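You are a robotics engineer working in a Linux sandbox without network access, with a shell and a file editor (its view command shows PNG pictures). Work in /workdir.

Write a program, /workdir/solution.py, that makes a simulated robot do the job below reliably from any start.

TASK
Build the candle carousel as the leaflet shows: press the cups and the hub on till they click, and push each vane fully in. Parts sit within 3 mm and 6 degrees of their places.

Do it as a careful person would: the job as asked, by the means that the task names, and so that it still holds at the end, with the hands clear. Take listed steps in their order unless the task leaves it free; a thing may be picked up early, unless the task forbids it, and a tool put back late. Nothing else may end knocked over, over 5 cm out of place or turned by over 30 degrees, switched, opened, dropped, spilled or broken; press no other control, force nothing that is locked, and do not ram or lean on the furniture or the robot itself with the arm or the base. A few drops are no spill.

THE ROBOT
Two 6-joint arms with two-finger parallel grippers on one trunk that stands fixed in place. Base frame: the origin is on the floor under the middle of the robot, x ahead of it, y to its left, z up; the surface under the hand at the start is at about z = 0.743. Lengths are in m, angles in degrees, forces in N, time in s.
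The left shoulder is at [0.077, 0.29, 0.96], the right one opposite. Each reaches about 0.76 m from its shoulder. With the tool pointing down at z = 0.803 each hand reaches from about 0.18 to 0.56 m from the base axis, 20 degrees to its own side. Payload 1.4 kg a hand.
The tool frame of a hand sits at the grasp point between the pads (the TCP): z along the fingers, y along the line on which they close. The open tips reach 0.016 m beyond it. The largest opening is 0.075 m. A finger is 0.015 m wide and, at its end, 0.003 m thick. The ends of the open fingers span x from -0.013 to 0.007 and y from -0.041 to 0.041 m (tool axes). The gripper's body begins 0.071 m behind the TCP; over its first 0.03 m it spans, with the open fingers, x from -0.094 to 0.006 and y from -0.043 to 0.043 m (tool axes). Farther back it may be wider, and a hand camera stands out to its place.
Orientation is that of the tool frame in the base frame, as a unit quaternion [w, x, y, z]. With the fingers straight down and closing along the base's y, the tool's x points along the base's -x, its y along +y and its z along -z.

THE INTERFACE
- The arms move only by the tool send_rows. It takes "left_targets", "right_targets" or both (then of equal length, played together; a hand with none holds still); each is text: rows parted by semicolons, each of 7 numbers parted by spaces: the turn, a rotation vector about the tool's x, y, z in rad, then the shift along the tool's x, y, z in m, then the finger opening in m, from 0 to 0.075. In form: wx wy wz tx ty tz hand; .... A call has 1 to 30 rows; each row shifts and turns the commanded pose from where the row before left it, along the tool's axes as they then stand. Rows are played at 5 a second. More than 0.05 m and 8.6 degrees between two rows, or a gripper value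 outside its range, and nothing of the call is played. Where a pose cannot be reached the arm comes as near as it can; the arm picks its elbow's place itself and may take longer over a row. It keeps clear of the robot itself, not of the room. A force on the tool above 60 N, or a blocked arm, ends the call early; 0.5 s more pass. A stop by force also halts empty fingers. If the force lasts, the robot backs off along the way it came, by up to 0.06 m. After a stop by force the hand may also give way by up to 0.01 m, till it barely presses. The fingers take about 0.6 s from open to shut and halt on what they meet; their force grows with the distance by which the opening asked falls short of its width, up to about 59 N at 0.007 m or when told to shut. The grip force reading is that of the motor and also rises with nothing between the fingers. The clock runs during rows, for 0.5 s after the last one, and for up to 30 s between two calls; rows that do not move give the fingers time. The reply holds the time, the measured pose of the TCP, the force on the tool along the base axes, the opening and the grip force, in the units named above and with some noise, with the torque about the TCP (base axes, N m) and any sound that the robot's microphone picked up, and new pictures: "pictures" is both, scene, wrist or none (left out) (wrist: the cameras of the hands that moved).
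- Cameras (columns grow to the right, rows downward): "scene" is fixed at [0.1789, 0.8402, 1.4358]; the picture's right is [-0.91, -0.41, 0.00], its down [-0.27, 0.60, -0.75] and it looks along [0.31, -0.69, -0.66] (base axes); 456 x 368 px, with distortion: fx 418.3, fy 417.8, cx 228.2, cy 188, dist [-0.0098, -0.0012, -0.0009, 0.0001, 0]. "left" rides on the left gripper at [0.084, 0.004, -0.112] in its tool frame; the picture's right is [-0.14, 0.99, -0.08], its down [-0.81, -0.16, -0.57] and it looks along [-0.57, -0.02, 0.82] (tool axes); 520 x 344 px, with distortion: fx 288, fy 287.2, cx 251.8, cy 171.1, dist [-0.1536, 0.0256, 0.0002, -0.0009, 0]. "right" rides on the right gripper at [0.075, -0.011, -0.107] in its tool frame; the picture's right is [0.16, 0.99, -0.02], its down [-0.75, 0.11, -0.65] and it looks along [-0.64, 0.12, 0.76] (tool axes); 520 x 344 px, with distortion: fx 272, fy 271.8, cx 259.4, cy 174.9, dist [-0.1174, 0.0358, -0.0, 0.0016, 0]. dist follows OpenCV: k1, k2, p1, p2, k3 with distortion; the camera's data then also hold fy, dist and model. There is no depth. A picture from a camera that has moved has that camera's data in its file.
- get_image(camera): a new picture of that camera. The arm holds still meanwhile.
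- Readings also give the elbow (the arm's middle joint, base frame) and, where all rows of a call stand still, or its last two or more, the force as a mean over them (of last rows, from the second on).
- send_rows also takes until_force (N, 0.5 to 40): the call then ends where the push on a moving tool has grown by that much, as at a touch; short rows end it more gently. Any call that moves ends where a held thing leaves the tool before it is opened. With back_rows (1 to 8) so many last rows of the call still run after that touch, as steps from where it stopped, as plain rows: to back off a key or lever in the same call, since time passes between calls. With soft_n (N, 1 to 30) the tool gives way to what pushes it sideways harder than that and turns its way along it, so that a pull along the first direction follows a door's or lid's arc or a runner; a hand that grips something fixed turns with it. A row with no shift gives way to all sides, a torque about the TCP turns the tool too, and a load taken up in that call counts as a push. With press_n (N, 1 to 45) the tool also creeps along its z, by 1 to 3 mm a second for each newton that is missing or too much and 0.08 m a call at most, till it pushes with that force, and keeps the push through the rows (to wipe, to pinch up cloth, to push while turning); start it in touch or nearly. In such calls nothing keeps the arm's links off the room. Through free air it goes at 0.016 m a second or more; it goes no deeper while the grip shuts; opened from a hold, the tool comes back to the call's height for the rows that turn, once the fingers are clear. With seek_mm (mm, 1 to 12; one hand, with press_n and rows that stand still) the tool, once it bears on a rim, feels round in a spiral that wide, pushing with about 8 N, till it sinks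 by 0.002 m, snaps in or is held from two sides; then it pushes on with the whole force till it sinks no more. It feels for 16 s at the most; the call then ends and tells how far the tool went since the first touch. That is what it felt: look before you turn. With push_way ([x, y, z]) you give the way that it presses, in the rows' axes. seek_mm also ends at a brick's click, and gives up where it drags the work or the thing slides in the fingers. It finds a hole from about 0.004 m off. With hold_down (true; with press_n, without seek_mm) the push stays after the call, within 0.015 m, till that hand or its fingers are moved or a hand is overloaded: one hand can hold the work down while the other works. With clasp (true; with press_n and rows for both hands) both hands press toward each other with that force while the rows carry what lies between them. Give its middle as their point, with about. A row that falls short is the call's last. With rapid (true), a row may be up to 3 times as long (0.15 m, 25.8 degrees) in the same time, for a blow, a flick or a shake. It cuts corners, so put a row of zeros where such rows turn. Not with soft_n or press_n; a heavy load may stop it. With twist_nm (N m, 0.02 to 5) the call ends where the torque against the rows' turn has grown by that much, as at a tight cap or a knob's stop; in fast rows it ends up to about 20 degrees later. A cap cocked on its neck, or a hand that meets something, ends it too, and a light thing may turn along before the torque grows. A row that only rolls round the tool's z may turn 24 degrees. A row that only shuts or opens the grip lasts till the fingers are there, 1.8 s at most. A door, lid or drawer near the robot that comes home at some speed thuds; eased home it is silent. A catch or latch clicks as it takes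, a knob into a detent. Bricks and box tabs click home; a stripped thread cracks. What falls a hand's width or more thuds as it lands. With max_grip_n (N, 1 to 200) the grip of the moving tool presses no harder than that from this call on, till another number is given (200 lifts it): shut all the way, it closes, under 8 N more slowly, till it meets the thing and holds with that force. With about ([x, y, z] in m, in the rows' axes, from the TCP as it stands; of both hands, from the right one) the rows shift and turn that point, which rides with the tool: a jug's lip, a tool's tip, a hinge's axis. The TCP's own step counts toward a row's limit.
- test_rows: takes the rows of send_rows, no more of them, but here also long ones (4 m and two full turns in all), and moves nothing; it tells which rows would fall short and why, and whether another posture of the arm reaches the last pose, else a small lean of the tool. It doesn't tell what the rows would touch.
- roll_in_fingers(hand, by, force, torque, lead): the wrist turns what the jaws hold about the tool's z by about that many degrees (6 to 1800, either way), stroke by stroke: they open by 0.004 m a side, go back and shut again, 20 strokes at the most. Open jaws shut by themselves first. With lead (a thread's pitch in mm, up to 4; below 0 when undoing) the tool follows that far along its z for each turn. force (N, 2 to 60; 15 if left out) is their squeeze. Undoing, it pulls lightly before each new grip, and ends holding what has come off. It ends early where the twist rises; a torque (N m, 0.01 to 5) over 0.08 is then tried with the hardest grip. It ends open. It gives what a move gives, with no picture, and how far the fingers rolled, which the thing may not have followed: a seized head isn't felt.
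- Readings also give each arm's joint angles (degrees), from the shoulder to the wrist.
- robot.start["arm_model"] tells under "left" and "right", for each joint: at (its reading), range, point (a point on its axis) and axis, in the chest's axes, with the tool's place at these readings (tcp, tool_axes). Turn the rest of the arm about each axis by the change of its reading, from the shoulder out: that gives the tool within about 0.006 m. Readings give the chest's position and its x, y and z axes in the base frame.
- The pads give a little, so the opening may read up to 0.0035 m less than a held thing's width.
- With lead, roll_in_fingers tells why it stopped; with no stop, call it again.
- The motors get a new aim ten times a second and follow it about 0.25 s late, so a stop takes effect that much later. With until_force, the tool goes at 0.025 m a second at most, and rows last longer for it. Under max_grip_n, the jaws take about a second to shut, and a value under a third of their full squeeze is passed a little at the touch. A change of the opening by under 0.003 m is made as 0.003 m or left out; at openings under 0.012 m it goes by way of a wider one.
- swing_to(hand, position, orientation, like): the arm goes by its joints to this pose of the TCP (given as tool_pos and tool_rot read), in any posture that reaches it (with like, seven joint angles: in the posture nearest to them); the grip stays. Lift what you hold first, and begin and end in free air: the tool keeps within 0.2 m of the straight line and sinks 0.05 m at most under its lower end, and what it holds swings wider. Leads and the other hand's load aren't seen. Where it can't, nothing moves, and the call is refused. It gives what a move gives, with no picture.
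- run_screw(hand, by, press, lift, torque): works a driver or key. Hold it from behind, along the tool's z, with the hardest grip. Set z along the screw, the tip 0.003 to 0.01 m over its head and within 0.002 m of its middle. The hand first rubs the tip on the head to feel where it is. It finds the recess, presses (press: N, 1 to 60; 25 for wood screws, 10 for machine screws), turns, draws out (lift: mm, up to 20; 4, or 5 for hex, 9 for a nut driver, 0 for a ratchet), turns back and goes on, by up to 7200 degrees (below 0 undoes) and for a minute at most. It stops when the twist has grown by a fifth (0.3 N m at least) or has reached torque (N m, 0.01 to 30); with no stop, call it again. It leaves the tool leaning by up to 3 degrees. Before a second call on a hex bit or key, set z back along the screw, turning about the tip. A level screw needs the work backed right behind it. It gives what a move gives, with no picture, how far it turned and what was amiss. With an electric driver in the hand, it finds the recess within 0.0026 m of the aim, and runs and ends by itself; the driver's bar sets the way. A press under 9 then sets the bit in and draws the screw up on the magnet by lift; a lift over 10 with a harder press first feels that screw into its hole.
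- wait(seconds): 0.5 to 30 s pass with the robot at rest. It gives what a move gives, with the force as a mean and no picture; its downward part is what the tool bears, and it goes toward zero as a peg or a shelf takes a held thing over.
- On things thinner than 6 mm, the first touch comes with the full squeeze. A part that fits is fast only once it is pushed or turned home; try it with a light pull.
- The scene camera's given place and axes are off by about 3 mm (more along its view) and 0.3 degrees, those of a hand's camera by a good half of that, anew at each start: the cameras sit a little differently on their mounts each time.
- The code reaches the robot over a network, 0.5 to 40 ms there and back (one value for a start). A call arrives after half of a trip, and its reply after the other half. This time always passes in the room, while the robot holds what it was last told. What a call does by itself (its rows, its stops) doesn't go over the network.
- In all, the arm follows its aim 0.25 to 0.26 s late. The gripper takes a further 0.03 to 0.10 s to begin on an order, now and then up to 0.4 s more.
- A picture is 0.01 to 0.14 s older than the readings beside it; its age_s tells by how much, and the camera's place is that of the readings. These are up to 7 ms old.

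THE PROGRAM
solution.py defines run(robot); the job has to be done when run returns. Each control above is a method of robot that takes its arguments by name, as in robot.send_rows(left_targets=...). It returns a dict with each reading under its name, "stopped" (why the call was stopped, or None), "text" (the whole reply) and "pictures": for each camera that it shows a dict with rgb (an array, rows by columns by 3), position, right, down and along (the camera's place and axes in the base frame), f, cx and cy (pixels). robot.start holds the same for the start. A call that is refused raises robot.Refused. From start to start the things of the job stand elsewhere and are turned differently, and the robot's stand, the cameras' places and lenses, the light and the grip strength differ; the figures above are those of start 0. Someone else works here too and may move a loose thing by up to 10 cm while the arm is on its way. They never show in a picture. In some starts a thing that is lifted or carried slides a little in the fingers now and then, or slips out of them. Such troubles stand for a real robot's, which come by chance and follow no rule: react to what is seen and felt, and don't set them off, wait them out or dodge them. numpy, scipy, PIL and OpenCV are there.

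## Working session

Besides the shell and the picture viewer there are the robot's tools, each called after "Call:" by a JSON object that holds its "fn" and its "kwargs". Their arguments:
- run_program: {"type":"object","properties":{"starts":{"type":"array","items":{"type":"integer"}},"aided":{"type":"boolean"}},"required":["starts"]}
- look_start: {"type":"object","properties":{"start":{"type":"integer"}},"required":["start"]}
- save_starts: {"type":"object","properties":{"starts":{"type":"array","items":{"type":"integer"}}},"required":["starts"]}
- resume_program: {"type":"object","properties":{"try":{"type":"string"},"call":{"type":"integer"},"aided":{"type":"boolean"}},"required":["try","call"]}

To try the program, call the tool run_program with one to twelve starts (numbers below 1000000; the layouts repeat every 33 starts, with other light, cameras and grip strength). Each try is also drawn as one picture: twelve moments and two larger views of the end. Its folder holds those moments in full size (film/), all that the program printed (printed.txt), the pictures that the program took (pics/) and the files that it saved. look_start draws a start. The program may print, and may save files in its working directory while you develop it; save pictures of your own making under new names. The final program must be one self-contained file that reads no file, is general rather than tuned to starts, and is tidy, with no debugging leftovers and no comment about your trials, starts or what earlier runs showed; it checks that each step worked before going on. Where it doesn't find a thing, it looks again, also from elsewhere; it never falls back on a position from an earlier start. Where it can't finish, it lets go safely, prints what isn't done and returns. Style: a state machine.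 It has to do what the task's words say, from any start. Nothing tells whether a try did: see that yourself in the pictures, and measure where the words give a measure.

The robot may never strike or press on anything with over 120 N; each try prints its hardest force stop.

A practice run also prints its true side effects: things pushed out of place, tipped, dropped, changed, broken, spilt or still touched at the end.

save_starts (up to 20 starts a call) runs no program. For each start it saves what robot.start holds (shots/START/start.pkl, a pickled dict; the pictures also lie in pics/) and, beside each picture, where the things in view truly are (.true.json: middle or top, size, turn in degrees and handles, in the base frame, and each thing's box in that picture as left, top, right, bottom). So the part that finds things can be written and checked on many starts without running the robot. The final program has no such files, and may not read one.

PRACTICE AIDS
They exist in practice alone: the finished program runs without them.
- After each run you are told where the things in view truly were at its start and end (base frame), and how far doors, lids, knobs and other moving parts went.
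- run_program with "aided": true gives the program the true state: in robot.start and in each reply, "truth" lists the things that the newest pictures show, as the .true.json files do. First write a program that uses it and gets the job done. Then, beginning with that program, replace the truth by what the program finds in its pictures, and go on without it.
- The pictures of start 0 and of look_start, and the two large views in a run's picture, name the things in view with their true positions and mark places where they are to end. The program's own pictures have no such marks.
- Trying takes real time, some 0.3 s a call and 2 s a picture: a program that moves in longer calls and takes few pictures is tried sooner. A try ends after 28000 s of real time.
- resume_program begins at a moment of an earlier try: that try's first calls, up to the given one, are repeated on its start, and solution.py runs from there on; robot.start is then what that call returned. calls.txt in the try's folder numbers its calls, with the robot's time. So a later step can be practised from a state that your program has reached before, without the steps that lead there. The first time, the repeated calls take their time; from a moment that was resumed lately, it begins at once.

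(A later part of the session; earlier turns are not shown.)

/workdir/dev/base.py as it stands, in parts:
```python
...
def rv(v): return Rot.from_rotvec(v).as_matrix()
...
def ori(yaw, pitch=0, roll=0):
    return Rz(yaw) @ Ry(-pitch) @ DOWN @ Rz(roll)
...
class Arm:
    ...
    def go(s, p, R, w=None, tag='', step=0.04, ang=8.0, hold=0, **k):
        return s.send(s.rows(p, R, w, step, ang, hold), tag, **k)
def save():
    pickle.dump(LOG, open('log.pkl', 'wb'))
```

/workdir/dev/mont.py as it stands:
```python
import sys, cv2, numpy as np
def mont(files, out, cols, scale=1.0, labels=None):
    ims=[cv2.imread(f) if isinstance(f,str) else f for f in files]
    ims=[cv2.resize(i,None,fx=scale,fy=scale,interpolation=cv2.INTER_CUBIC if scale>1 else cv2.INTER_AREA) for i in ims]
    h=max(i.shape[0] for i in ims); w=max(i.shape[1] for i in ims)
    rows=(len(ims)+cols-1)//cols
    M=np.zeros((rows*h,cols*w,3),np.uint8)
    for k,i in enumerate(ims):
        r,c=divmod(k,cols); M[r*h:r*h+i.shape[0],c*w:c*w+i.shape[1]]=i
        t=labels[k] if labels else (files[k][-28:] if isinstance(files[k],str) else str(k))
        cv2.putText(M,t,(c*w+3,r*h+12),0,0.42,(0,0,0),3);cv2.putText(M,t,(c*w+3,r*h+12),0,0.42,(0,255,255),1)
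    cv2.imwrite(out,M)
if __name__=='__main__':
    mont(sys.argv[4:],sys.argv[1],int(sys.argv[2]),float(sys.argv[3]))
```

```bash
cd /workdir; ls runs/004_start0 runs/004_start0/pics | head -80; cut -c1-900 runs/004_start0/printed.txt; cut -c1-200 runs/004_start0/calls.txt | head
```

```text
runs/004_start0:
calls.txt
film
film.png
log.pkl
pics
printed.txt
solution.py

runs/004_start0/pics:
000_left.json
000_left.png
000_right.json
000_right.png
000_scene.json
000_scene.png
001_right.json
001_right.png
001_scene.json
001_scene.png
004_left.json
004_left.png
004_scene.json
004_scene.png
005_left.json
005_left.png
005_scene.json
005_scene.png
006_left.json
006_left.png
006_scene.json
006_scene.png
007_left.json
007_left.png
007_scene.json
007_scene.png
008_left.json
008_left.png
008_scene.json
008_scene.png
009_left.json
009_left.png
009_scene.json
009_scene.png
010_left.json
010_left.png
010_scene.json
010_scene.png
011_left.json
011_left.png
011_scene.json
011_scene.png
013_left.json
013_left.png
013_scene.json
013_scene.png
014_left.json
014_left.png
014_scene.json
014_scene.png
015_left.json
015_left.png
015_scene.json
015_scene.png
016_left.json
016_left.png
016_scene.json
016_scene.png
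017_left.json
017_left.png
017_scene.json
017_scene.png
018_left.json
018_left.png
018_scene.json
018_scene.png
019_left.json
019_left.png
019_scene.json
019_scene.png
/workdir/runs/004_start0 3.13.15 (main, Aug  5 2026, 12:25:43) [GCC 15.3.0] ['Refused', 'start']
[{'name': 'carousel foot', 'centre': [0.483, 0.079, 0.778], 'size': [0.213, 0.213, 0.07], 'yaw': -70.0, 'tilt': 0, 'foot_top_z': [0.743, 0.813]}, {'name': 'carousel spindle', 'centre': [0.631, -0.128, 0.84], 'size': [0.115, 0.115, 0.195], 'yaw': -159.0, 'tilt': 0, 'foot_top_z': [0.743, 0.938]}, {'name': 'little fir', 'centre': [0.321, 0.012, 0.772], 'size': [0.028, 0.028, 0.059], 'yaw': 152.0, 'tilt': 0, 'foot_top_z': [0.743, 0.802]}, {'name': 'little fir', 'centre': [0.368, -0.139, 0.772], 'size': [0.028, 0.028, 0.059], 'yaw': -95.0, 'tilt': 0, 'foot_top_z': [0.743, 0.802]}, {'name': 'little fir', 'centre': [0.44, -0.233, 0.772], 'size': [0.028, 0.028, 0.059], 'yaw': -125.0, 'tilt': 0, 'foot_top_z': [0.743, 0.802]}, {'name': 'red candle', 'centre': [0.299, 0.369, 0.775], 'size': [0.017, 0.017, 0.065], 'yaw': 165.0, 'tilt': 0, 'foot_top_z': [0.743, 0.807]}, {'name': 'red candle', 'centre
           t=1.8 right cmd [ 0.3 -0.3  1. ] err [-0.4  3.4 -0.9] rot [-0.3 -0.2 -0.1] F [-3.4 -0.3 -2. ] w 0.0749 
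time_s: 1.8
left_tool_pos: [0.3068, 0.1295, 0.9914]
left_tool_rot: [-0.001, 0.001, 1.0, -0.004]
left_contact_force: [0.6, -0.7, -0.1]
left_torque: [0.03, 0.01, -0.01]
left_gripper_width: 0.0749
left_grasp_force: 0.0
left_joint angles: [30.2, 14.3, 0.0, 85.9, 79.8, 89.6, 30.1]
left_elbow: [0.133, 0.257, 1.216]
right_tool_pos: [0.2996, -0.2966, 0.9991]
right_tool_rot: [0.002, 0.001, 1.0, -0.003]
right_contact_force: [-3.4, -0.3, -2.0]
right_torque: [-0.04, -0.05, -0.07]
right_gripper_width: 0.0749
right_grasp_force: 0.1
right_joint angles: [1.0, 2.4, 0.0, 97.8, 79.7, 90.4, 1.0]
right_elbow: [0.0911, -0.299, 1.224]
right joints allow a turn about the tool's z of: [120.0, -120.0]
chest position: [-0.0001, 0.0003, 0.9599]
chest axes: [[1.0, 0.0, 0.0], [0.0, 1.0, 0.0], [0.0, 0.0, 1.0]]
{'stopped': None, 'time_s': 1.8, 'left_tool_pos': [0.3068, 0.1295, 0.9914], 'left_tool_rot': [-0.001, 0.001, 1.0, -0.004], 'left_contact_force': [0.6, -0.7, -0.1], 'left_torque': [0.03, 0.01, -0.01], 'left_gripper_width': 0.0749, 'left_grasp_force': 0.0, 'left_joint angles': [30.2, 14.3, 0.0, 85.9, 79.8, 89.6, 30.1], 'left_elbow': [0.133, 0.257, 1.216], 'right_tool_pos': [0.2996, -0.2966, 0.9991], 'right_tool_rot': [0.002, 0.001, 1.0, -0.003], 'right_contact_force': [-3.4, -0.3, -2.0], 'right_torque': [-0.04, -0.05, -0.07], 'right_gripper_width': 0.0749, 'right_grasp_force': 0.1, 'right_joint angles': [1.0, 2.4, 0.0, 97.8, 79.7, 90.4, 1.0], 'right_elbow': [0.0911, -0.299, 1.224], "right joints allow a turn about the tool's z of": [120.0, -120.0], 'chest position': [-0.0001, 0.0003, 0.9599], 'chest axes': [[1.0, 0.0, 0.0], [0.0, 1.0, 0.0], [0.0, 0.0, 1.0]], 'truth': [{'name': 'carousel fo
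           t=3.1 left cmd [0.3067 0.1294 0.9914] err [0.1 0.1 0. ] rot [0. 0. 0.] F [-1.   0.3 -0.6] w 0.0749 
           t=4.5 left cmd [0.3067 0.1294 0.9914] err [0.1 0.1 0. ] rot [0. 0. 0.] F [ 0.5  0.6 -0.7] w 0.0749 
           t=5.8 left cmd [0.5  0.25 1.  ] err [-88.1 -56.9  -5.8] rot [-0.3 -0.5 -0. ] F [-3.4  1.4 -1.4] w 0.0749 
           t=6.6 left cmd [0.6  0.25 1.  ] err [-184.6  -57.    -6.5] rot [-0.3 -0.7 -0.1] F [-4.8  0.4 -2.9] w 0.0749 
           t=7.9 left cmd [0.65 0.25 1.  ] err [-190.2  -55.5   -4.4] rot [-0.7 -0.1 -0.1] F [-2.9  0.6 -1.8] w 0.0749 
           t=9.5 left cmd [0.68 0.18 0.98] err [-185.6  -55.6   -6.3] rot [-0.4  0.1 -0.3] F [2.6 0.  1.4] w 0.0749 
           t=11.2 left cmd [0.68 0.3  0.98] err [-187.   -54.8   -6.5] rot [-0.1 -0.   0.1] F [ 2.7 -1.   0.5] w 0.0749 
           t=12.8 left cmd [0.68 0.3  0.9 ] err [-185.7  -55.7   -0.7] rot [-0.3 -0.9  0.1] F [-0.4 -0.3  0.9] w 0.0749 
           t=14.3 left cmd [0.68 0.2  0.9 ] err [-186.9  -53.9   -5.8] rot [-0.4 -0.6 -0.2] F [-2.6  0.2 -0.1] w 0.0749 
           t=15.9 left cmd [0.68 0.12 0.9 ] err [-184.8  -57.8   -4.1] rot [-0.4 -0.6 -0.1] F [-3.1  1.5 -0.1] w 0.0749 
           t=17.9 left cmd [0.5  0.25 1.  ] err [-183.   -57.7   -7.2] rot [-0.  -0.9  0.1] F [ 3.1 -2.3  1.1] w 0.0749 
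           t=19.8 left cmd [0.52 0.08 0.9 ] err [-186.2  -57.1   -8.5] rot [-0.3 -0.5 -0. ] F [-1.9  1.7 -0.4] w 0.0749 
           t=21.4 left cmd [0.45 0.08 0.86] err [-183.8  -55.2   -7.8] rot [-0.1 -0.1 -0. ] F [ 1.5 -1.3 -0.3] w 0.0749 
           t=22.7 left cmd [0.33  0.134 0.85 ] err [-157.6  -64.1   -4.1] rot [-0.2  0.  -0. ] F [ 1.8 -2.2  0.4] w 0.0749 
           t=23.5 left cmd [0.31  0.134 0.8  ] err [-139.5  -62.9   43.9] rot [-0.1  0.  -0. ] F [-0.5  3.9 -0.1] w 0.0749 
           t=25.4 left cmd [0.36 0.27 0.88] err [-142.3  -65.3   39.6] rot [ 0.1 -0.3  0. ] F [-1.3 -1.7 -1. ] w 0.0749 
           t=26.8 left cmd [0.36 0.27 0.84] err [-139.8  -64.2   44.9] rot [-0.1 -0.9 -0. ] F [-0.2 -1.   0. ] w 0.0749 
           t=28.4 left cmd [0.45 0.33 0.85] err [-140.8  -63.5   43. ] rot [ 0.2 -1.   0. ] F [-2.  -0.6 -0.4] w 0.0749 
           t=29.7 left cmd [0.44 0.33 0.8 ] err [-139.5  -63.5   45.8] rot [ 0.2 -0.9  0. ] F [0.2 0.6 1.1] w 0.0749 
           t=31.5 left cmd [0.44 0.33 0.95] err [-142.2  -64.8   41.1] rot [ 0.3 -0.1  0. ] F [ 0.1 -0.1 -1. ] w 0.0749 
{'stopped': None, 'text': 'left hand would fall short: row 1, 2 (row 1: joint 4 at its end (1 is at the shoulder); short by 0.37 m and 0.0 degrees; no clear posture reaches the last pose from here)', 'left hand would fall short': 'row 1, 2 (row 1: joint 4 at its end (1 is at the shoulder); short by 0.37 m and 0.0 degrees; no clear posture reaches the last pose from here)', 'truth': [{'name': 'carousel foot', 'centre': [0.483, 0.079, 0.778], 'size': [0.213, 0.213, 0.07], 'yaw': -70.0, 'tilt': 0, 'foot_top_z': [0.743, 0.813]}, {'name': 'carousel spindle', 'centre': [0.631, -0.128, 0.84], 'size': [0.115, 0.115, 0.195], 'yaw': -159.0, 'tilt': 0, 'foot_top_z': [0.743, 0.938]}, {'name': 'little fir', 'centre':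 [0.321, 0.012, 0.772], 'size': [0.028, 0.028, 0.059], 'yaw': 152.0, 'tilt': 0, 'foot_top_z': [0.743, 0.802]}, {'name': 'little fir', 'centre': [0.368, -0.139, 0.772], 'size': [0.028, 0.0
dict_keys(['stopped', 'text', 'taken', 'truth', 'pictures']) taken
1 1.8 s send_rows
2 3.1 s send_rows
3 4.5 s send_rows
4 5.8 s send_rows
5 6.6 s send_rows
6 7.9 s send_rows
7 9.5 s send_rows
8 11.2 s send_rows
9 12.8 s send_rows
10 14.3 s send_rows
```

View /workdir/runs/004_start0/film.png

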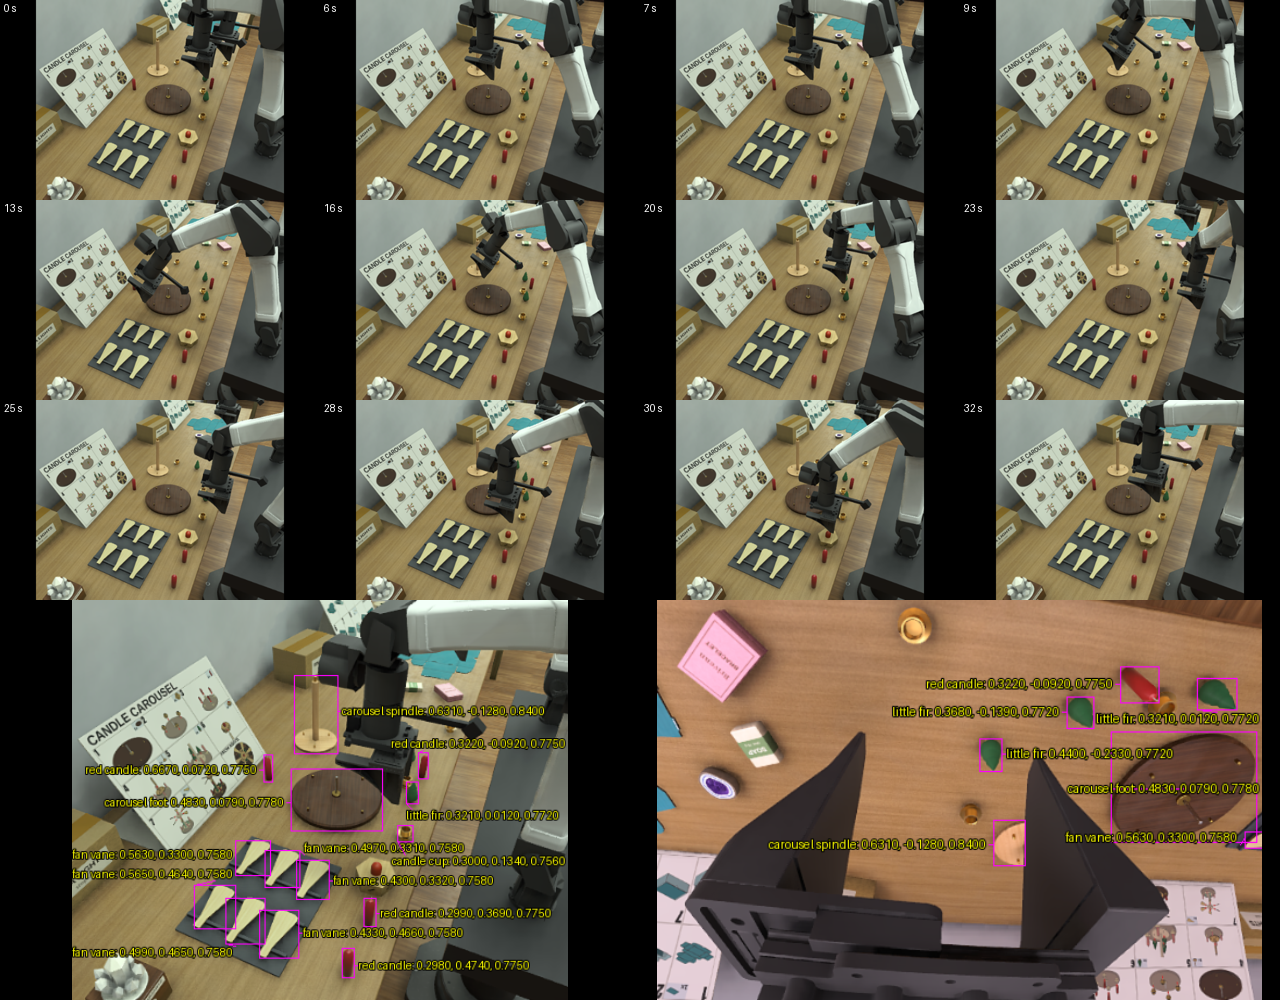

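```bash
cd /workdir && python3 - <<'E'
import pickle,numpy as np
L=pickle.load(open('runs/004_start0/log.pkl','rb'))
for i in (3,4,5,15): print(L[i][4]['text'].replace('\n',' | '),'\n', [k for k in L[i][4] if k not in L[1][4]])
E
cat > dev/kin0.py <<'E'
import pickle, numpy as np
from base import *
for s in (0,1,2):
  d=pickle.load(open(f'/workdir/shots/{s}/start.pkl','rb'))
  for side in ('left','right'):
    m=d['arm_model'][side]
    at=np.array(m['at']); P=np.array(m['point']); A=np.array(m['axis'])
    q=np.array([0,0,0,90,0,90,0.])
    R=np.eye(3); t=np.zeros(3)
    print(s,side)
    for j in range(7):
        if j==2: continue
        print(j, R@P[j]+t, R@A[j])
        Rj=rv(A[j]/np.linalg.norm(A[j])*np.radians(q[j]-at[j])); t=R@(P[j]-Rj@P[j])+t; R=R@Rj
    print(R@m['tcp']+t, (R@np.array(m['tool_axes']).T).round(3).tolist())
E
cd dev && python3 kin0.py
```

```text
time_s: 5.8 | left_tool_pos: [0.4119, 0.1931, 0.9942] | left_tool_rot: [0.004, 0.0, 1.0, -0.003] | left_contact_force: [-3.4, 1.4, -1.4] | left_torque: [-0.01, -0.05, 0.0] | left_gripper_width: 0.0749 | left_grasp_force: 0.0 | left_joint angles: [15.1, 32.3, 0.0, 59.6, 87.6, 89.9, 15.0] | left_elbow: [0.2159, 0.2579, 1.183] | left hand out of reach, approached as far as the arm can: row 4 (row 4: joint 4 at its end (1 is at the shoulder); short by 0.03 m and 0.0 degrees) | right_tool_pos: [0.2996, -0.2971, 0.9991] | right_tool_rot: [0.002, 0.002, 1.0, -0.004] | right_contact_force: [-1.1, 1.3, -1.1] | right_torque: [-0.05, -0.05, -0.05] | right_gripper_width: 0.0749 | right_grasp_force: 0.1 | right_joint angles: [0.8, 2.4, 0.0, 97.8, 79.6, 90.5, 1.0] | right_elbow: [0.0909, -0.3, 1.2241] | left joints allow a turn about the tool's z of: [140.0, -100.0] | chest position: [-0.0001, 0.0003, 0.9599] | chest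 axes: [[1.0, 0.0, 0.0], [0.0, 1.0, 0.0], [0.0, 0.0, 1.0]] 
 ['left hand out of reach, approached as far as the arm can']
time_s: 6.6 | left_tool_pos: [0.4154, 0.193, 0.9935] | left_tool_rot: [0.006, 0.001, 1.0, -0.003] | left_contact_force: [-4.8, 0.4, -2.9] | left_torque: [0.02, -0.03, 0.01] | left_gripper_width: 0.0749 | left_grasp_force: 0.0 | left_joint angles: [15.0, 33.0, 0.0, 58.6, 87.7, 89.9, 14.9] | left_elbow: [0.218, 0.2581, 1.181] | left hand out of reach, approached as far as the arm can: row 1 (row 1: joint 4 at its end (1 is at the shoulder); short by 0.03 m and 0.0 degrees) | right_tool_pos: [0.2996, -0.2971, 0.9991] | right_tool_rot: [0.002, 0.002, 1.0, -0.004] | right_contact_force: [-1.0, 1.0, -1.0] | right_torque: [-0.06, -0.03, -0.03] | right_gripper_width: 0.0749 | right_grasp_force: 0.2 | right_joint angles: [0.8, 2.4, 0.0, 97.8, 79.6, 90.5, 1.0] | right_elbow: [0.0909, -0.3, 1.2241] | left joints allow a turn about the tool's z of: [140.0, -100.0] | chest position: [-0.0001, 0.0003, 0.9599] | chest axes: [[1.0, 0.0, 0.0], [0.0, 1.0, 0.0], [0.0, 0.0, 1.0]] 
 ['left hand out of reach, approached as far as the arm can']
time_s: 7.9 | left_tool_pos: [0.4598, 0.1945, 0.9956] | left_tool_rot: [0.088, 0.0, 0.996, -0.006] | left_contact_force: [-2.9, 0.6, -1.8] | left_mean force: [-3.38, 0.51, -1.38] | left_torque: [-0.05, 0.0, 0.02] | left_gripper_width: 0.0749 | left_grasp_force: 0.1 | left_joint angles: [14.0, 34.5, 0.0, 55.0, 80.5, 91.7, 13.8] | left_elbow: [0.224, 0.259, 1.178] | right_tool_pos: [0.2996, -0.2971, 0.9991] | right_tool_rot: [0.002, 0.002, 1.0, -0.004] | right_contact_force: [-0.4, -0.5, -0.7] | right_mean force: [-0.6, 0.29, -0.66] | right_torque: [-0.02, -0.06, -0.05] | right_gripper_width: 0.0749 | right_grasp_force: 0.0 | right_joint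 angles: [0.8, 2.4, 0.0, 97.8, 79.6, 90.5, 1.0] | right_elbow: [0.0909, -0.3, 1.2241] | left joints allow a turn about the tool's z of: [130.0, -100.0] | chest position: [-0.0001, 0.0003, 0.9599] | chest axes: [[1.0, 0.0, 0.0], [0.0, 1.0, 0.0], [0.0, 0.0, 1.0]] 
 []
time_s: 23.5 | left_tool_pos: [0.1705, 0.0711, 0.8439] | left_tool_rot: [0.0, 0.0, 1.0, -0.001] | left_contact_force: [-0.5, 3.9, -0.1] | left_torque: [0.0, 0.03, -0.04] | left_gripper_width: 0.0749 | left_grasp_force: 0.1 | left_joint angles: [55.9, 9.5, 0.0, 127.0, 43.4, 89.9, 55.9] | left_elbow: [0.0959, 0.247, 1.2201] | left hand out of reach, approached as far as the arm can: row 1 (row 1: the arm would meet the robot's body; short by 0.025 m and 0.0 degrees) | right_tool_pos: [0.2996, -0.2971, 0.9991] | right_tool_rot: [0.002, 0.002, 1.0, -0.004] | right_contact_force: [-1.1, 0.0, -0.6] | right_torque: [-0.05, -0.05, -0.07] | right_gripper_width: 0.0749 | right_grasp_force: 0.0 | right_joint angles: [0.8, 2.4, 0.0, 97.8, 79.6, 90.5, 1.0] | right_elbow: [0.0909, -0.3, 1.2241] | left joints allow a turn about the tool's z of: [0.0, 0.0] | chest position: [-0.0001, 0.0003, 0.9599] | chest axes: [[1.0, 0.0, 0.0], [0.0, 1.0, 0.0], [0.0, 0.0, 1.0]] 
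 ['left hand out of reach, approached as far as the arm can']
0 left
0 [ 0.06    0.3    -0.0409] [ 0.  0. -1.]
1 [0.08 0.3  0.  ] [0. 1. 0.]
3 [0.08   0.2999 0.264 ] [0. 1. 0.]
4 [0.325 0.3   0.324] [ 0.  1. -0.]
5 [0.399  0.3    0.3635] [ 0. -0.  1.]
6 [0.4343 0.2999 0.324 ] [-1.     -0.0001 -0.    ]
[0.5653 0.3    0.28  ] [[0.0, -0.0, 1.0], [0.0, 1.0, 0.0], [-1.0, 0.0, 0.0]]
0 right
0 [ 0.06   -0.3    -0.0409] [0. 0. 1.]
1 [ 0.08 -0.3   0.  ] [-0.  1.  0.]
3 [ 0.08  -0.3    0.264] [-0.  1.  0.]
4 [ 0.325 -0.3    0.324] [-0.  1.  0.]
5 [ 0.399  -0.3     0.3634] [-0.0001 -0.     -1.    ]
6 [ 0.4343 -0.3001  0.324 ] [ 1.     -0.     -0.0001]
[ 0.5654 -0.3     0.2799] [[-0.0, 0.0, 1.0], [0.0, 1.0, -0.0], [-1.0, 0.0, -0.0]]
1 left
0 [ 0.06    0.3    -0.0409] [ 0.  0. -1.]
1 [0.08 0.3  0.  ] [0. 1. 0.]
3 [0.08  0.3   0.264] [ 0.  1. -0.]
4 [0.325  0.2999 0.324 ] [ 0.  1. -0.]
5 [0.3991 0.3    0.3635] [ 0.0001 -0.      1.    ]
6 [0.4343 0.3    0.3241] [-1.      0.0001  0.    ]
[0.5653 0.2999 0.28  ] [[-0.0, 0.0, 1.0], [0.0, 1.0, -0.0], [-1.0, 0.0, -0.0]]
1 right
0 [ 0.06   -0.3    -0.0409] [0. 0. 1.]
1 [ 0.08 -0.3   0.  ] [-0.  1.  0.]
3 [ 0.08  -0.3    0.264] [-0.  1.  0.]
4 [ 0.325 -0.3    0.324] [-0.  1.  0.]
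5 [ 0.399  -0.3001  0.3635] [ 0.      0.0001 -1.    ]
6 [ 0.4343 -0.3     0.3241] [ 1.  0. -0.]
[ 0.5653 -0.3     0.28  ] [[-0.0, -0.0, 1.0], [0.0, 1.0, 0.0], [-1.0, 0.0, -0.0]]
2 left
0 [ 0.06    0.3    -0.0409] [ 0.  0. -1.]
1 [ 0.08  0.3  -0.  ] [0.0001 1.     0.    ]
3 [0.08  0.3   0.264] [ 0.0001  1.     -0.    ]
4 [0.325 0.3   0.324] [0.0001 1.     0.    ]
5 [0.3991 0.3    0.3634] [0.0001 0.     1.    ]
6 [0.4343 0.3    0.324 ] [-1.      0.0001  0.0001]
[0.5653 0.2999 0.28  ] [[-0.0, 0.0, 1.0], [-0.0, 1.0, -0.0], [-1.0, -0.0, -0.0]]
2 right
0 [ 0.06   -0.3    -0.0409] [0. 0. 1.]
1 [ 0.08   -0.2999  0.    ] [0.0001 1.     0.    ]
3 [ 0.08   -0.2999  0.264 ] [ 0.0001  1.     -0.    ]
4 [ 0.325  -0.2999  0.324 ] [0.0001 1.     0.    ]
5 [ 0.399  -0.3     0.3635] [ 0. -0. -1.]
6 [ 0.4343 -0.3     0.324 ] [ 1.  0. -0.]
[ 0.5653 -0.3001  0.28  ] [[-0.0, 0.0, 1.0], [-0.0, 1.0, 0.0], [-1.0, -0.0, -0.0]]
```

```bash
cd /workdir && cat >> dev/base.py <<'E'
R0 = np.array([[0, 0, 1.0], [0, 1, 0], [-1, 0, 0]])
SG = {'left': 1.0, 'right': -1.0}
LO = np.radians([-148, -88, 2 - 90, -88, -88, -118.0]); HI = np.radians([148, 118, 175 - 90, 88, 88, 118.0])
def angles(side, q):
    g = SG[side]
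    return np.radians([-g * q[0], q[1], q[3] - 90, q[4], g * (q[5] - 90), -g * q[6]])
def fk(side, a, full=False):
    p = np.array([0.06, 0.3 * SG[side], 0.96]); R = np.eye(3); P = []; A = []
    for ax, off, t in zip(np.eye(3)[[2, 1, 1, 1, 2, 0]], [(0.02, 0, 0), (0, 0, 0.264), (0.245, 0, 0.06), (0.074, 0, 0), (0.0353, 0, 0), (0.131, 0, -0.044)], a):
        P.append(p); A.append(R @ ax)
        R = R @ rv(ax * t); p = p + R @ off
    return (p, R @ R0, np.array(P), np.array(A)) if full else (p, R @ R0)
def ik(side, p, R):
    w = p - R @ [0.044, 0, 0.1663] - [0.06, 0.3 * SG[side], 0.96]
    a1 = np.arctan2(w[1], w[0])
    M = rv([0, 0, -a1]) @ R @ R0.T
    a5 = np.arcsin(np.clip(M[1, 0], -1, 1)); phi = np.arctan2(-M[2, 0], M[0, 0]); a6 = np.arctan2(-M[1, 2], M[1, 1])
    r = np.hypot(w[0], w[1]) - 0.02 - 0.074 * np.cos(phi); h = w[2] + 0.074 * np.sin(phi)
    l1, l2 = 0.264, np.hypot(0.245, 0.06); d = np.hypot(r, h)
    c = (d * d - l1 * l1 - l2 * l2) / (2 * l1 * l2)
    e = np.arccos(np.clip(c, -1, 1))
    a2 = np.arctan2(r, h) - np.arctan2(l2 * np.sin(e), l1 + l2 * np.cos(e))
    a3 = e - np.arctan2(0.245, 0.06)
    a = np.array([a1, a2, a3, phi - a2 - a3, a5, a6])
    m = min(np.degrees(np.minimum(a - LO, HI - a)).min(), (l1 + l2 - d) * 500 - 2)
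    return a, m
E
cat > dev/reach.py <<'E'
from base import *
d=pickle.load(open(f'/workdir/shots/0/start.pkl','rb'))
for side in ('left','right'):
    a=angles(side,d[side+'_joint angles']); p,R=fk(side,a); print(p,d[side+'_tool_pos'],np.degrees(ik(side,p,R)[0]-a))
for z in (0.76,0.8,0.85,0.9,0.95,1.0,1.05,1.1):
    o=[]
    for pit in (0,10,20,30,45,60,75,90):
        rs=[r for r in np.arange(0.1,0.8,0.005) if ik('left',np.array([0.06+r,0.3,z]),ori(0,pit))[1]>3]
        o.append('%d:%.2f-%.2f'%(pit,min(rs),max(rs)) if rs else '-')
    print(z,*o)
E
cd dev && python3 reach.py
cd .. && cat > dev/e2.py <<'E'
def aim(A, target, dist, yaw, pitch, tag='', roll=0):
    R = ori(yaw, pitch, roll)
    cam = np.array([0.082, 0, -0.11]); d = np.array([-0.38, 0, 0.925])
    p = np.array(target) - R @ (cam + dist * d)
    m = ik(A.side, p, R)[1]
    print(tag, p, m)
    if m > 1 and A.robot: A.go(p, R, tag=tag, pictures='wrist', hold=2)
def plan(L, Rr):
    for t in [(0.79, 0.22, 0.86), (0.8, 0.33, 0.9), (0.8, 0.22, 0.9), (0.8, 0.11, 0.9), (0.76, 0.11, 0.83), (0.76, 0.22, 0.83), (0.76, 0.33, 0.83), (0.73, 0.33, 0.78), (0.73, 0.22, 0.78), (0.73, 0.13, 0.78)]:
        aim(L, t, 0.3 if t[0] == 0.79 else 0.2, 0, 30, 'leaf')
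    aim(L, (0.5, 0.33, 0.758), 0.25, 0, 5, 'vane')
    aim(L, (0.43, 0.332, 0.758), 0.16, 0, -10, 'vane')
    aim(L, (0.33, 0.28, 0.76), 0.25, 0, -10, 'hub')
    aim(L, (0.33, 0.28, 0.76), 0.2, 0, 20, 'hub')
    aim(L, (0.3, 0.134, 0.756), 0.2, -30, 0, 'cup')
    aim(L, (0.3, 0.134, 0.756), 0.15, -30, 0, 'cup')
    aim(L, (0.3, 0.134, 0.756), 0.25, -30, 0, 'cup')
    aim(L, (0.483, 0.079, 0.76), 0.28, -30, 0, 'foot')
    aim(L, (0.483, 0.079, 0.78), 0.22, -30, 45, 'foot')
    aim(L, (0.43, 0.33, 0.76), 0.3, 0, 10, 'back')
    aim(Rr, (0.631, -0.128, 0.84), 0.35, 15, 30, 'spindle')
    aim(Rr, (0.631, -0.128, 0.92), 0.2, 15, 60, 'spindle')
    aim(Rr, (0.631, -0.128, 0.77), 0.24, 15, 40, 'spindle')
    aim(Rr, (0.44, -0.233, 0.772), 0.25, 10, 40, 'fir')
    aim(Rr, (0.44, -0.233, 0.772), 0.17, 10, 45, 'fir')
def run(robot):
    L, Rr = Arm(robot, 'left'), Arm(robot, 'right')
    Rr.go([0.3, -0.3, 0.97], ori(0))
    L.go([0.35, 0.2, 0.97], ori(0, 30))
    plan(L, Rr)
    save()
if __name__ == '__main__':
    class D: robot = None
    L, Rr = D(), D(); L.side = 'left'; Rr.side = 'right'; plan(L, Rr)
E
cat dev/base.py dev/e2.py > solution.py; python3 solution.py
```

```text
[0.3066 0.1296 0.9913] [0.3067, 0.1294, 0.9914] [-0. -0.  0. -0.  0. -0.]
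[ 0.2622 -0.0703  0.9667] [0.2624, -0.0702, 0.9668] [ 0.  0. -0.  0.  0.  0.]
0.76 0:0.10-0.48 10:0.11-0.52 20:0.16-0.57 30:0.20-0.61 45:0.26-0.67 60:0.33-0.71 75:0.47-0.74 90:0.60-0.74
0.8 0:0.10-0.48 10:0.10-0.52 20:0.12-0.56 30:0.18-0.60 45:0.25-0.66 60:0.31-0.71 75:0.44-0.74 90:0.58-0.75
0.85 0:0.10-0.47 10:0.10-0.51 20:0.10-0.55 30:0.10-0.59 45:0.20-0.66 60:0.30-0.71 75:0.36-0.75 90:0.55-0.76
0.9 0:0.10-0.45 10:0.10-0.49 20:0.10-0.53 30:0.10-0.58 45:0.12-0.65 60:0.19-0.70 75:0.33-0.74 90:0.49-0.77
0.95 0:0.10-0.41 10:0.10-0.47 20:0.10-0.51 30:0.10-0.56 45:0.10-0.63 60:0.17-0.69 75:0.27-0.74 90:0.36-0.77
1.0 0:0.12-0.33 10:0.10-0.43 20:0.10-0.48 30:0.10-0.53 45:0.10-0.60 60:0.13-0.67 75:0.20-0.73 90:0.32-0.76
1.05 - 10:0.19-0.33 20:0.13-0.44 30:0.10-0.49 45:0.10-0.57 60:0.13-0.65 75:0.17-0.71 90:0.23-0.75
1.1 - - 20:0.24-0.33 30:0.15-0.45 45:0.10-0.53 60:0.13-0.62 75:0.15-0.68 90:0.20-0.73
leaf [0.6785 0.22   0.9891] -35.451762899887214
leaf [0.7677 0.33   0.968 ] -69.59072384142384
leaf [0.7677 0.22   0.968 ] -71.61327429777137
leaf [0.7677 0.11   0.968 ] -82.33819153097826
leaf [0.7277 0.11   0.898 ] -53.221061996914955
leaf [0.7277 0.22   0.898 ] -41.50574453651401
leaf [0.7277 0.33   0.898 ] -39.288684775956874
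leaf [0.6977 0.33   0.848 ] -18.523582053908857
leaf [0.6977 0.22   0.848 ] -20.896266573443622
leaf [0.6977 0.13   0.848 ] -30.412805290450816
vane [0.4765 0.33   0.8777] 25.86648090542993
vane [0.4575 0.332  0.7917] 20.017223701072112
hub [0.3383 0.28   0.8817] 22.7056008084845
hub [0.31   0.28   0.8325] 31.954297575183432
cup [0.3052 0.131  0.831 ] 42.930274028458854
cup [0.3217 0.1215 0.7848] 50.20299596231862
cup [0.2887 0.1405 0.8772] 34.38435826991036
foot [0.4619 0.0912 0.909 ] -3.3582971529837553
foot [0.4248 0.1126 0.845 ] 43.16142725467366
back [0.3694 0.33   0.9194] 34.58536812603635
spindle [ 0.4851 -0.1671  0.9996] 36.65127495072316
spindle [ 0.5712 -0.144   0.9627] 71.43604683469275
spindle [ 0.5547 -0.1485  0.8499] 60.96799954062451
fir [ 0.3534 -0.2483  0.8565] 24.650357739767536
fir [ 0.4192 -0.2367  0.8177] 30.194019882728647
```

```bash
cd /workdir && python3 - <<'E'
import pickle,numpy as np
d=pickle.load(open('shots/0/start.pkl','rb')); p=d['pictures']['scene']
def hit(u,v,z):
    r=p['along']+p['right']*(u-p['cx'])/p['f']+p['down']*(v-p['cy'])/p['fy']; return p['position']+r*(z-p['position'][2])/r[2]
print(hit(277/3,706/3,.743),hit(540/3,428/3,.743), hit(838/3,755/3,.765))
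for z in (.95,1.0,1.03): print(hit(17/3,385/3,z),hit(370/3,155/3,z))
E
```

```text
[0.71612464 0.38704698 0.743     ] [ 0.71447126 -0.00852637  0.743     ] [0.31593479 0.27866461 0.765     ]
[0.91624405 0.35053947 0.95      ] [ 0.92004754 -0.0809845   0.95      ]
[0.84035438 0.40093681 1.        ] [0.8437664  0.01382658 1.        ]
[0.79482058 0.43117521 1.03      ] [0.79799772 0.07071323 1.03      ]
```

```bash
cd /workdir && python3 - <<'E'
s=open('dev/e2.py').read()
a=s.index("    for t in [(0.79"); b=s.index("    aim(L, (0.5, 0.33")
s=s[:a]+"""    aim(L, (0.78, 0.19, 0.87), 0.33, -10, 65, 'leaf')
    for i, (x, z) in enumerate([(0.815, 0.935), (0.778, 0.862), (0.74, 0.79)]):
        for y in [0.31, 0.19, 0.07][::1 - 2 * (i % 2)]:
            aim(L, (x, y, z), 0.19, (y - 0.3) * 80, 65, 'leaf')
    aim(L, (0.6, 0.3, 0.85), 0.25, 0, 45, 'x')
"""+s[b:]
s=s.replace("d = np.array([-0.38, 0, 0.925])","d = np.array([-0.38, 0, 0.925])").replace("0.28, -30, 0, 'foot'","0.28, -30, 10, 'foot'").replace("(0.33, 0.28, 0.76)","(0.316, 0.279, 0.76)")
open('dev/e2.py','w').write(s)
E
cat dev/base.py dev/e2.py > solution.py; python3 solution.py | head -14
```

```text
leaf [0.5877 0.2239 0.9132] 60.091897289021674
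leaf [0.7596 0.3092 0.9717] 4.003511254365879
leaf [0.7602 0.1985 0.9717] 0.22948086676377777
leaf [0.7624 0.0875 0.9717] -12.377829304065722
leaf [0.7254 0.0875 0.8987] 13.137648516402063
leaf [0.7232 0.1985 0.8987] 26.727074587113016
leaf [0.7226 0.3092 0.8987] 30.81611572351123
leaf [0.6846 0.3092 0.8267] 53.3620294861886
leaf [0.6852 0.1985 0.8267] 48.97664687643194
leaf [0.6874 0.0875 0.8267] 34.478542444178835
x [0.5051 0.3    0.9265] 61.167291885133544
vane [0.4765 0.33   0.8777] 25.86648090542993
vane [0.4575 0.332  0.7917] 20.017223701072112
hub [0.3243 0.279  0.8817] 23.934375535318047
```

Call:
{"fn": "run_program", "kwargs": {"starts": [0], "aided": true}}

```text
start 0: the program ran to its end; ended at 47 s after 26 calls; force stops 0; side effects: none; picture: runs/005_start0/film.png
truly, at the start (base frame, m): carousel foot middle [0.483, 0.079, 0.778], turned -70.0 degrees; carousel spindle middle [0.631, -0.128, 0.84], turned -159.0 degrees; little fir middle [0.321, 0.012, 0.772], turned 152.0 degrees; little fir middle [0.368, -0.139, 0.772], turned -95.0 degrees; little fir middle [0.44, -0.233, 0.772], turned -125.0 degrees; red candle middle [0.299, 0.369, 0.775], turned 165.0 degrees; red candle middle [0.667, 0.072, 0.775], turned 104.0 degrees; red candle middle [0.298, 0.474, 0.775], turned -37.0 degrees; red candle middle [0.322, -0.092, 0.775], turned 118.0 degrees; fan vane middle [0.433, 0.466, 0.758], turned -91.0 degrees; fan vane middle [0.499, 0.465, 0.758], turned -91.0 degrees; fan vane middle [0.565, 0.464, 0.758], turned -91.0 degrees; fan vane middle [0.43, 0.332, 0.758], turned -91.0 degrees; fan vane middle [0.497, 0.331, 0.758], turned -91.0 degrees; fan vane middle [0.563, 0.33, 0.758], turned -91.0 degrees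; candle cup middle [0.3, 0.134, 0.756], turned 66.0 degrees
truly, at the end (base frame, m): carousel foot middle [0.483, 0.079, 0.778], turned -70.0 degrees; carousel spindle middle [0.668, -0.197, 0.84], turned -161.0 degrees; little fir middle [0.321, 0.012, 0.772], turned 152.0 degrees; little fir middle [0.368, -0.139, 0.772], turned -95.0 degrees; little fir middle [0.44, -0.233, 0.772], turned -125.0 degrees; red candle middle [0.299, 0.369, 0.775], turned 165.0 degrees; red candle middle [0.667, 0.072, 0.775], turned 104.0 degrees; red candle middle [0.298, 0.474, 0.775], turned -37.0 degrees; red candle middle [0.322, -0.092, 0.775], turned 118.0 degrees; fan vane middle [0.433, 0.466, 0.758], turned -91.0 degrees; fan vane middle [0.499, 0.465, 0.758], turned -91.0 degrees; fan vane middle [0.565, 0.464, 0.758], turned -91.0 degrees; fan vane middle [0.43, 0.332, 0.758], turned -91.0 degrees; fan vane middle [0.497, 0.331, 0.758], turned -91.0 degrees; fan vane middle [0.563, 0.33, 0.758], turned -91.0 degrees; candle cup middle [0.3, 0.134, 0.756], turned 66.0 degrees
 25.86648090542993
vane       t=22.0 left cmd [0.4765 0.33   0.8777] err [-0.1 -2.1  0.8] rot [ 0.  -0.5 -0.1] F [-3.2 -1.8  0.6] w 0.0749 
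vane [0.4575 0.332  0.7917] 20.017223701072112
vane       t=23.5 left cmd [0.4575 0.332  0.7917] err [ 0.7 -1.4  0.4] rot [-0.2 -0.4 -0.1] F [-1.9 -1.4  1.2] w 0.0749 
hub [0.3243 0.279  0.8817] 23.934375535318047
hub        t=25.5 left cmd [0.3243 0.279  0.8817] err [ 2.9  1.7 -1.3] rot [ 0.1 -0.  -0. ] F [1.8 0.4 0.7] w 0.0749 
hub [0.296  0.279  0.8325] 29.078322867041855
hub        t=27.2 left cmd [0.296  0.279  0.8325] err [1.1 2.  0.5] rot [-0.2  0.2 -0. ] F [ 1.5  1.4 -0.8] w 0.0749 
cup [0.3052 0.131  0.831 ] 42.930274028458854
cup        t=29.2 left cmd [0.3052 0.131  0.831 ] err [ 3.1  2.3 -0.5] rot [ 0.1 -0.5  0.6] F [-2.2  2.7  1.1] w 0.0749 
cup [0.3217 0.1215 0.7848] 50.20299596231862
cup        t=30.5 left cmd [0.3217 0.1215 0.7848] err [-1.5  2.1 -0.8] rot [ 0.3 -0.1  0.3] F [-1.2  1.4  1.2] w 0.0749 
cup [0.2887 0.1405 0.8772] 34.38435826991036
cup        t=32.1 left cmd [0.2887 0.1405 0.8772] err [ 0.6  2.2 -1.7] rot [ 0.2 -0.3  0.1] F [ 1.6 -0.6  0. ] w 0.0749 
foot [0.4398 0.104  0.9025] 27.37621167472985
foot       t=33.9 left cmd [0.4398 0.104  0.9025] err [-1.8  1.2 -2.1] rot [ 0.1 -0.4 -0. ] F [-2.9  0.5 -1.4] w 0.0749 
foot [0.4248 0.1126 0.845 ] 43.16142725467366
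foot       t=35.8 left cmd [0.4248 0.1126 0.845 ] err [ 0.7  0.5 -3.6] rot [0.7 0.4 0.2] F [ 1.3 -1.9 -0.9] w 0.0749 
back [0.3694 0.33   0.9194] 34.58536812603635
back       t=38.0 left cmd [0.3694 0.33   0.9194] err [-0.  -2.8 -2.8] rot [-0.2 -0.4 -0.2] F [-2.2 -0.8 -0.7] w 0.0749 
spindle [ 0.4851 -0.1671  0.9996] 36.65127495072316
spindle    t=40.1 right cmd [ 0.4851 -0.1671  0.9996] err [0.6 0.7 3.4] rot [ 0.3  0.4 -0.2] F [-3.1 -1.6 -0.3] w 0.0749 
spindle [ 0.5712 -0.144   0.9627] 71.43604683469275
spindle    t=41.9 right cmd [ 0.5712 -0.144   0.9627] err [0.6 0.3 5. ] rot [ 0.4  0.  -0.1] F [-5.2 -1.2  0.2] w 0.0749 
spindle [ 0.5547 -0.1485  0.8499] 60.96799954062451
spindle    t=43.4 right cmd [ 0.5547 -0.1485  0.8499] err [0.1 0.7 2.1] rot [-0.1 -0.4  0.1] F [-2.5 -0.3  0.2] w 0.0749 
fir [ 0.3534 -0.2483  0.8565] 24.650357739767536
fir        t=45.7 right cmd [ 0.3534 -0.2483  0.8565] err [5.9 1.  0.1] rot [-0.2 -0.5 -0.1] F [ 3.3  1.3 -1.6] w 0.0749 
fir [ 0.4192 -0.2367  0.8177] 30.194019882728647
fir        t=47.0 right cmd [ 0.4192 -0.2367  0.8177] err [ 1.6  0.4 -1.5] rot [-0.1  0.2 -0.2] F [-2.6 -0.5  2.5] w 0.0749
```

```bash
cd /workdir && cat > dev/mr.py <<'E'
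import sys,cv2,glob
from mont import mont
# mr.py out cols scale files... : wrist pictures turned upright
fs=sys.argv[4:]
mont([cv2.imread(f)[::-1,::-1].copy() if 'scene' not in f else cv2.imread(f) for f in fs],sys.argv[1],int(sys.argv[2]),float(sys.argv[3]),[f.split('/')[-1] for f in fs])
E
python3 dev/mr.py tmp/a.png 3 1.25 $(ls runs/005_start0/pics/*left.png | sed -n 2,10p); python3 dev/mr.py tmp/b.png 4 0.96 $(ls runs/005_start0/pics/*left.png | sed -n 11,19p) $(ls runs/005_start0/pics/*right.png | sed -n 2,7p)
```

```text
(no output)
```

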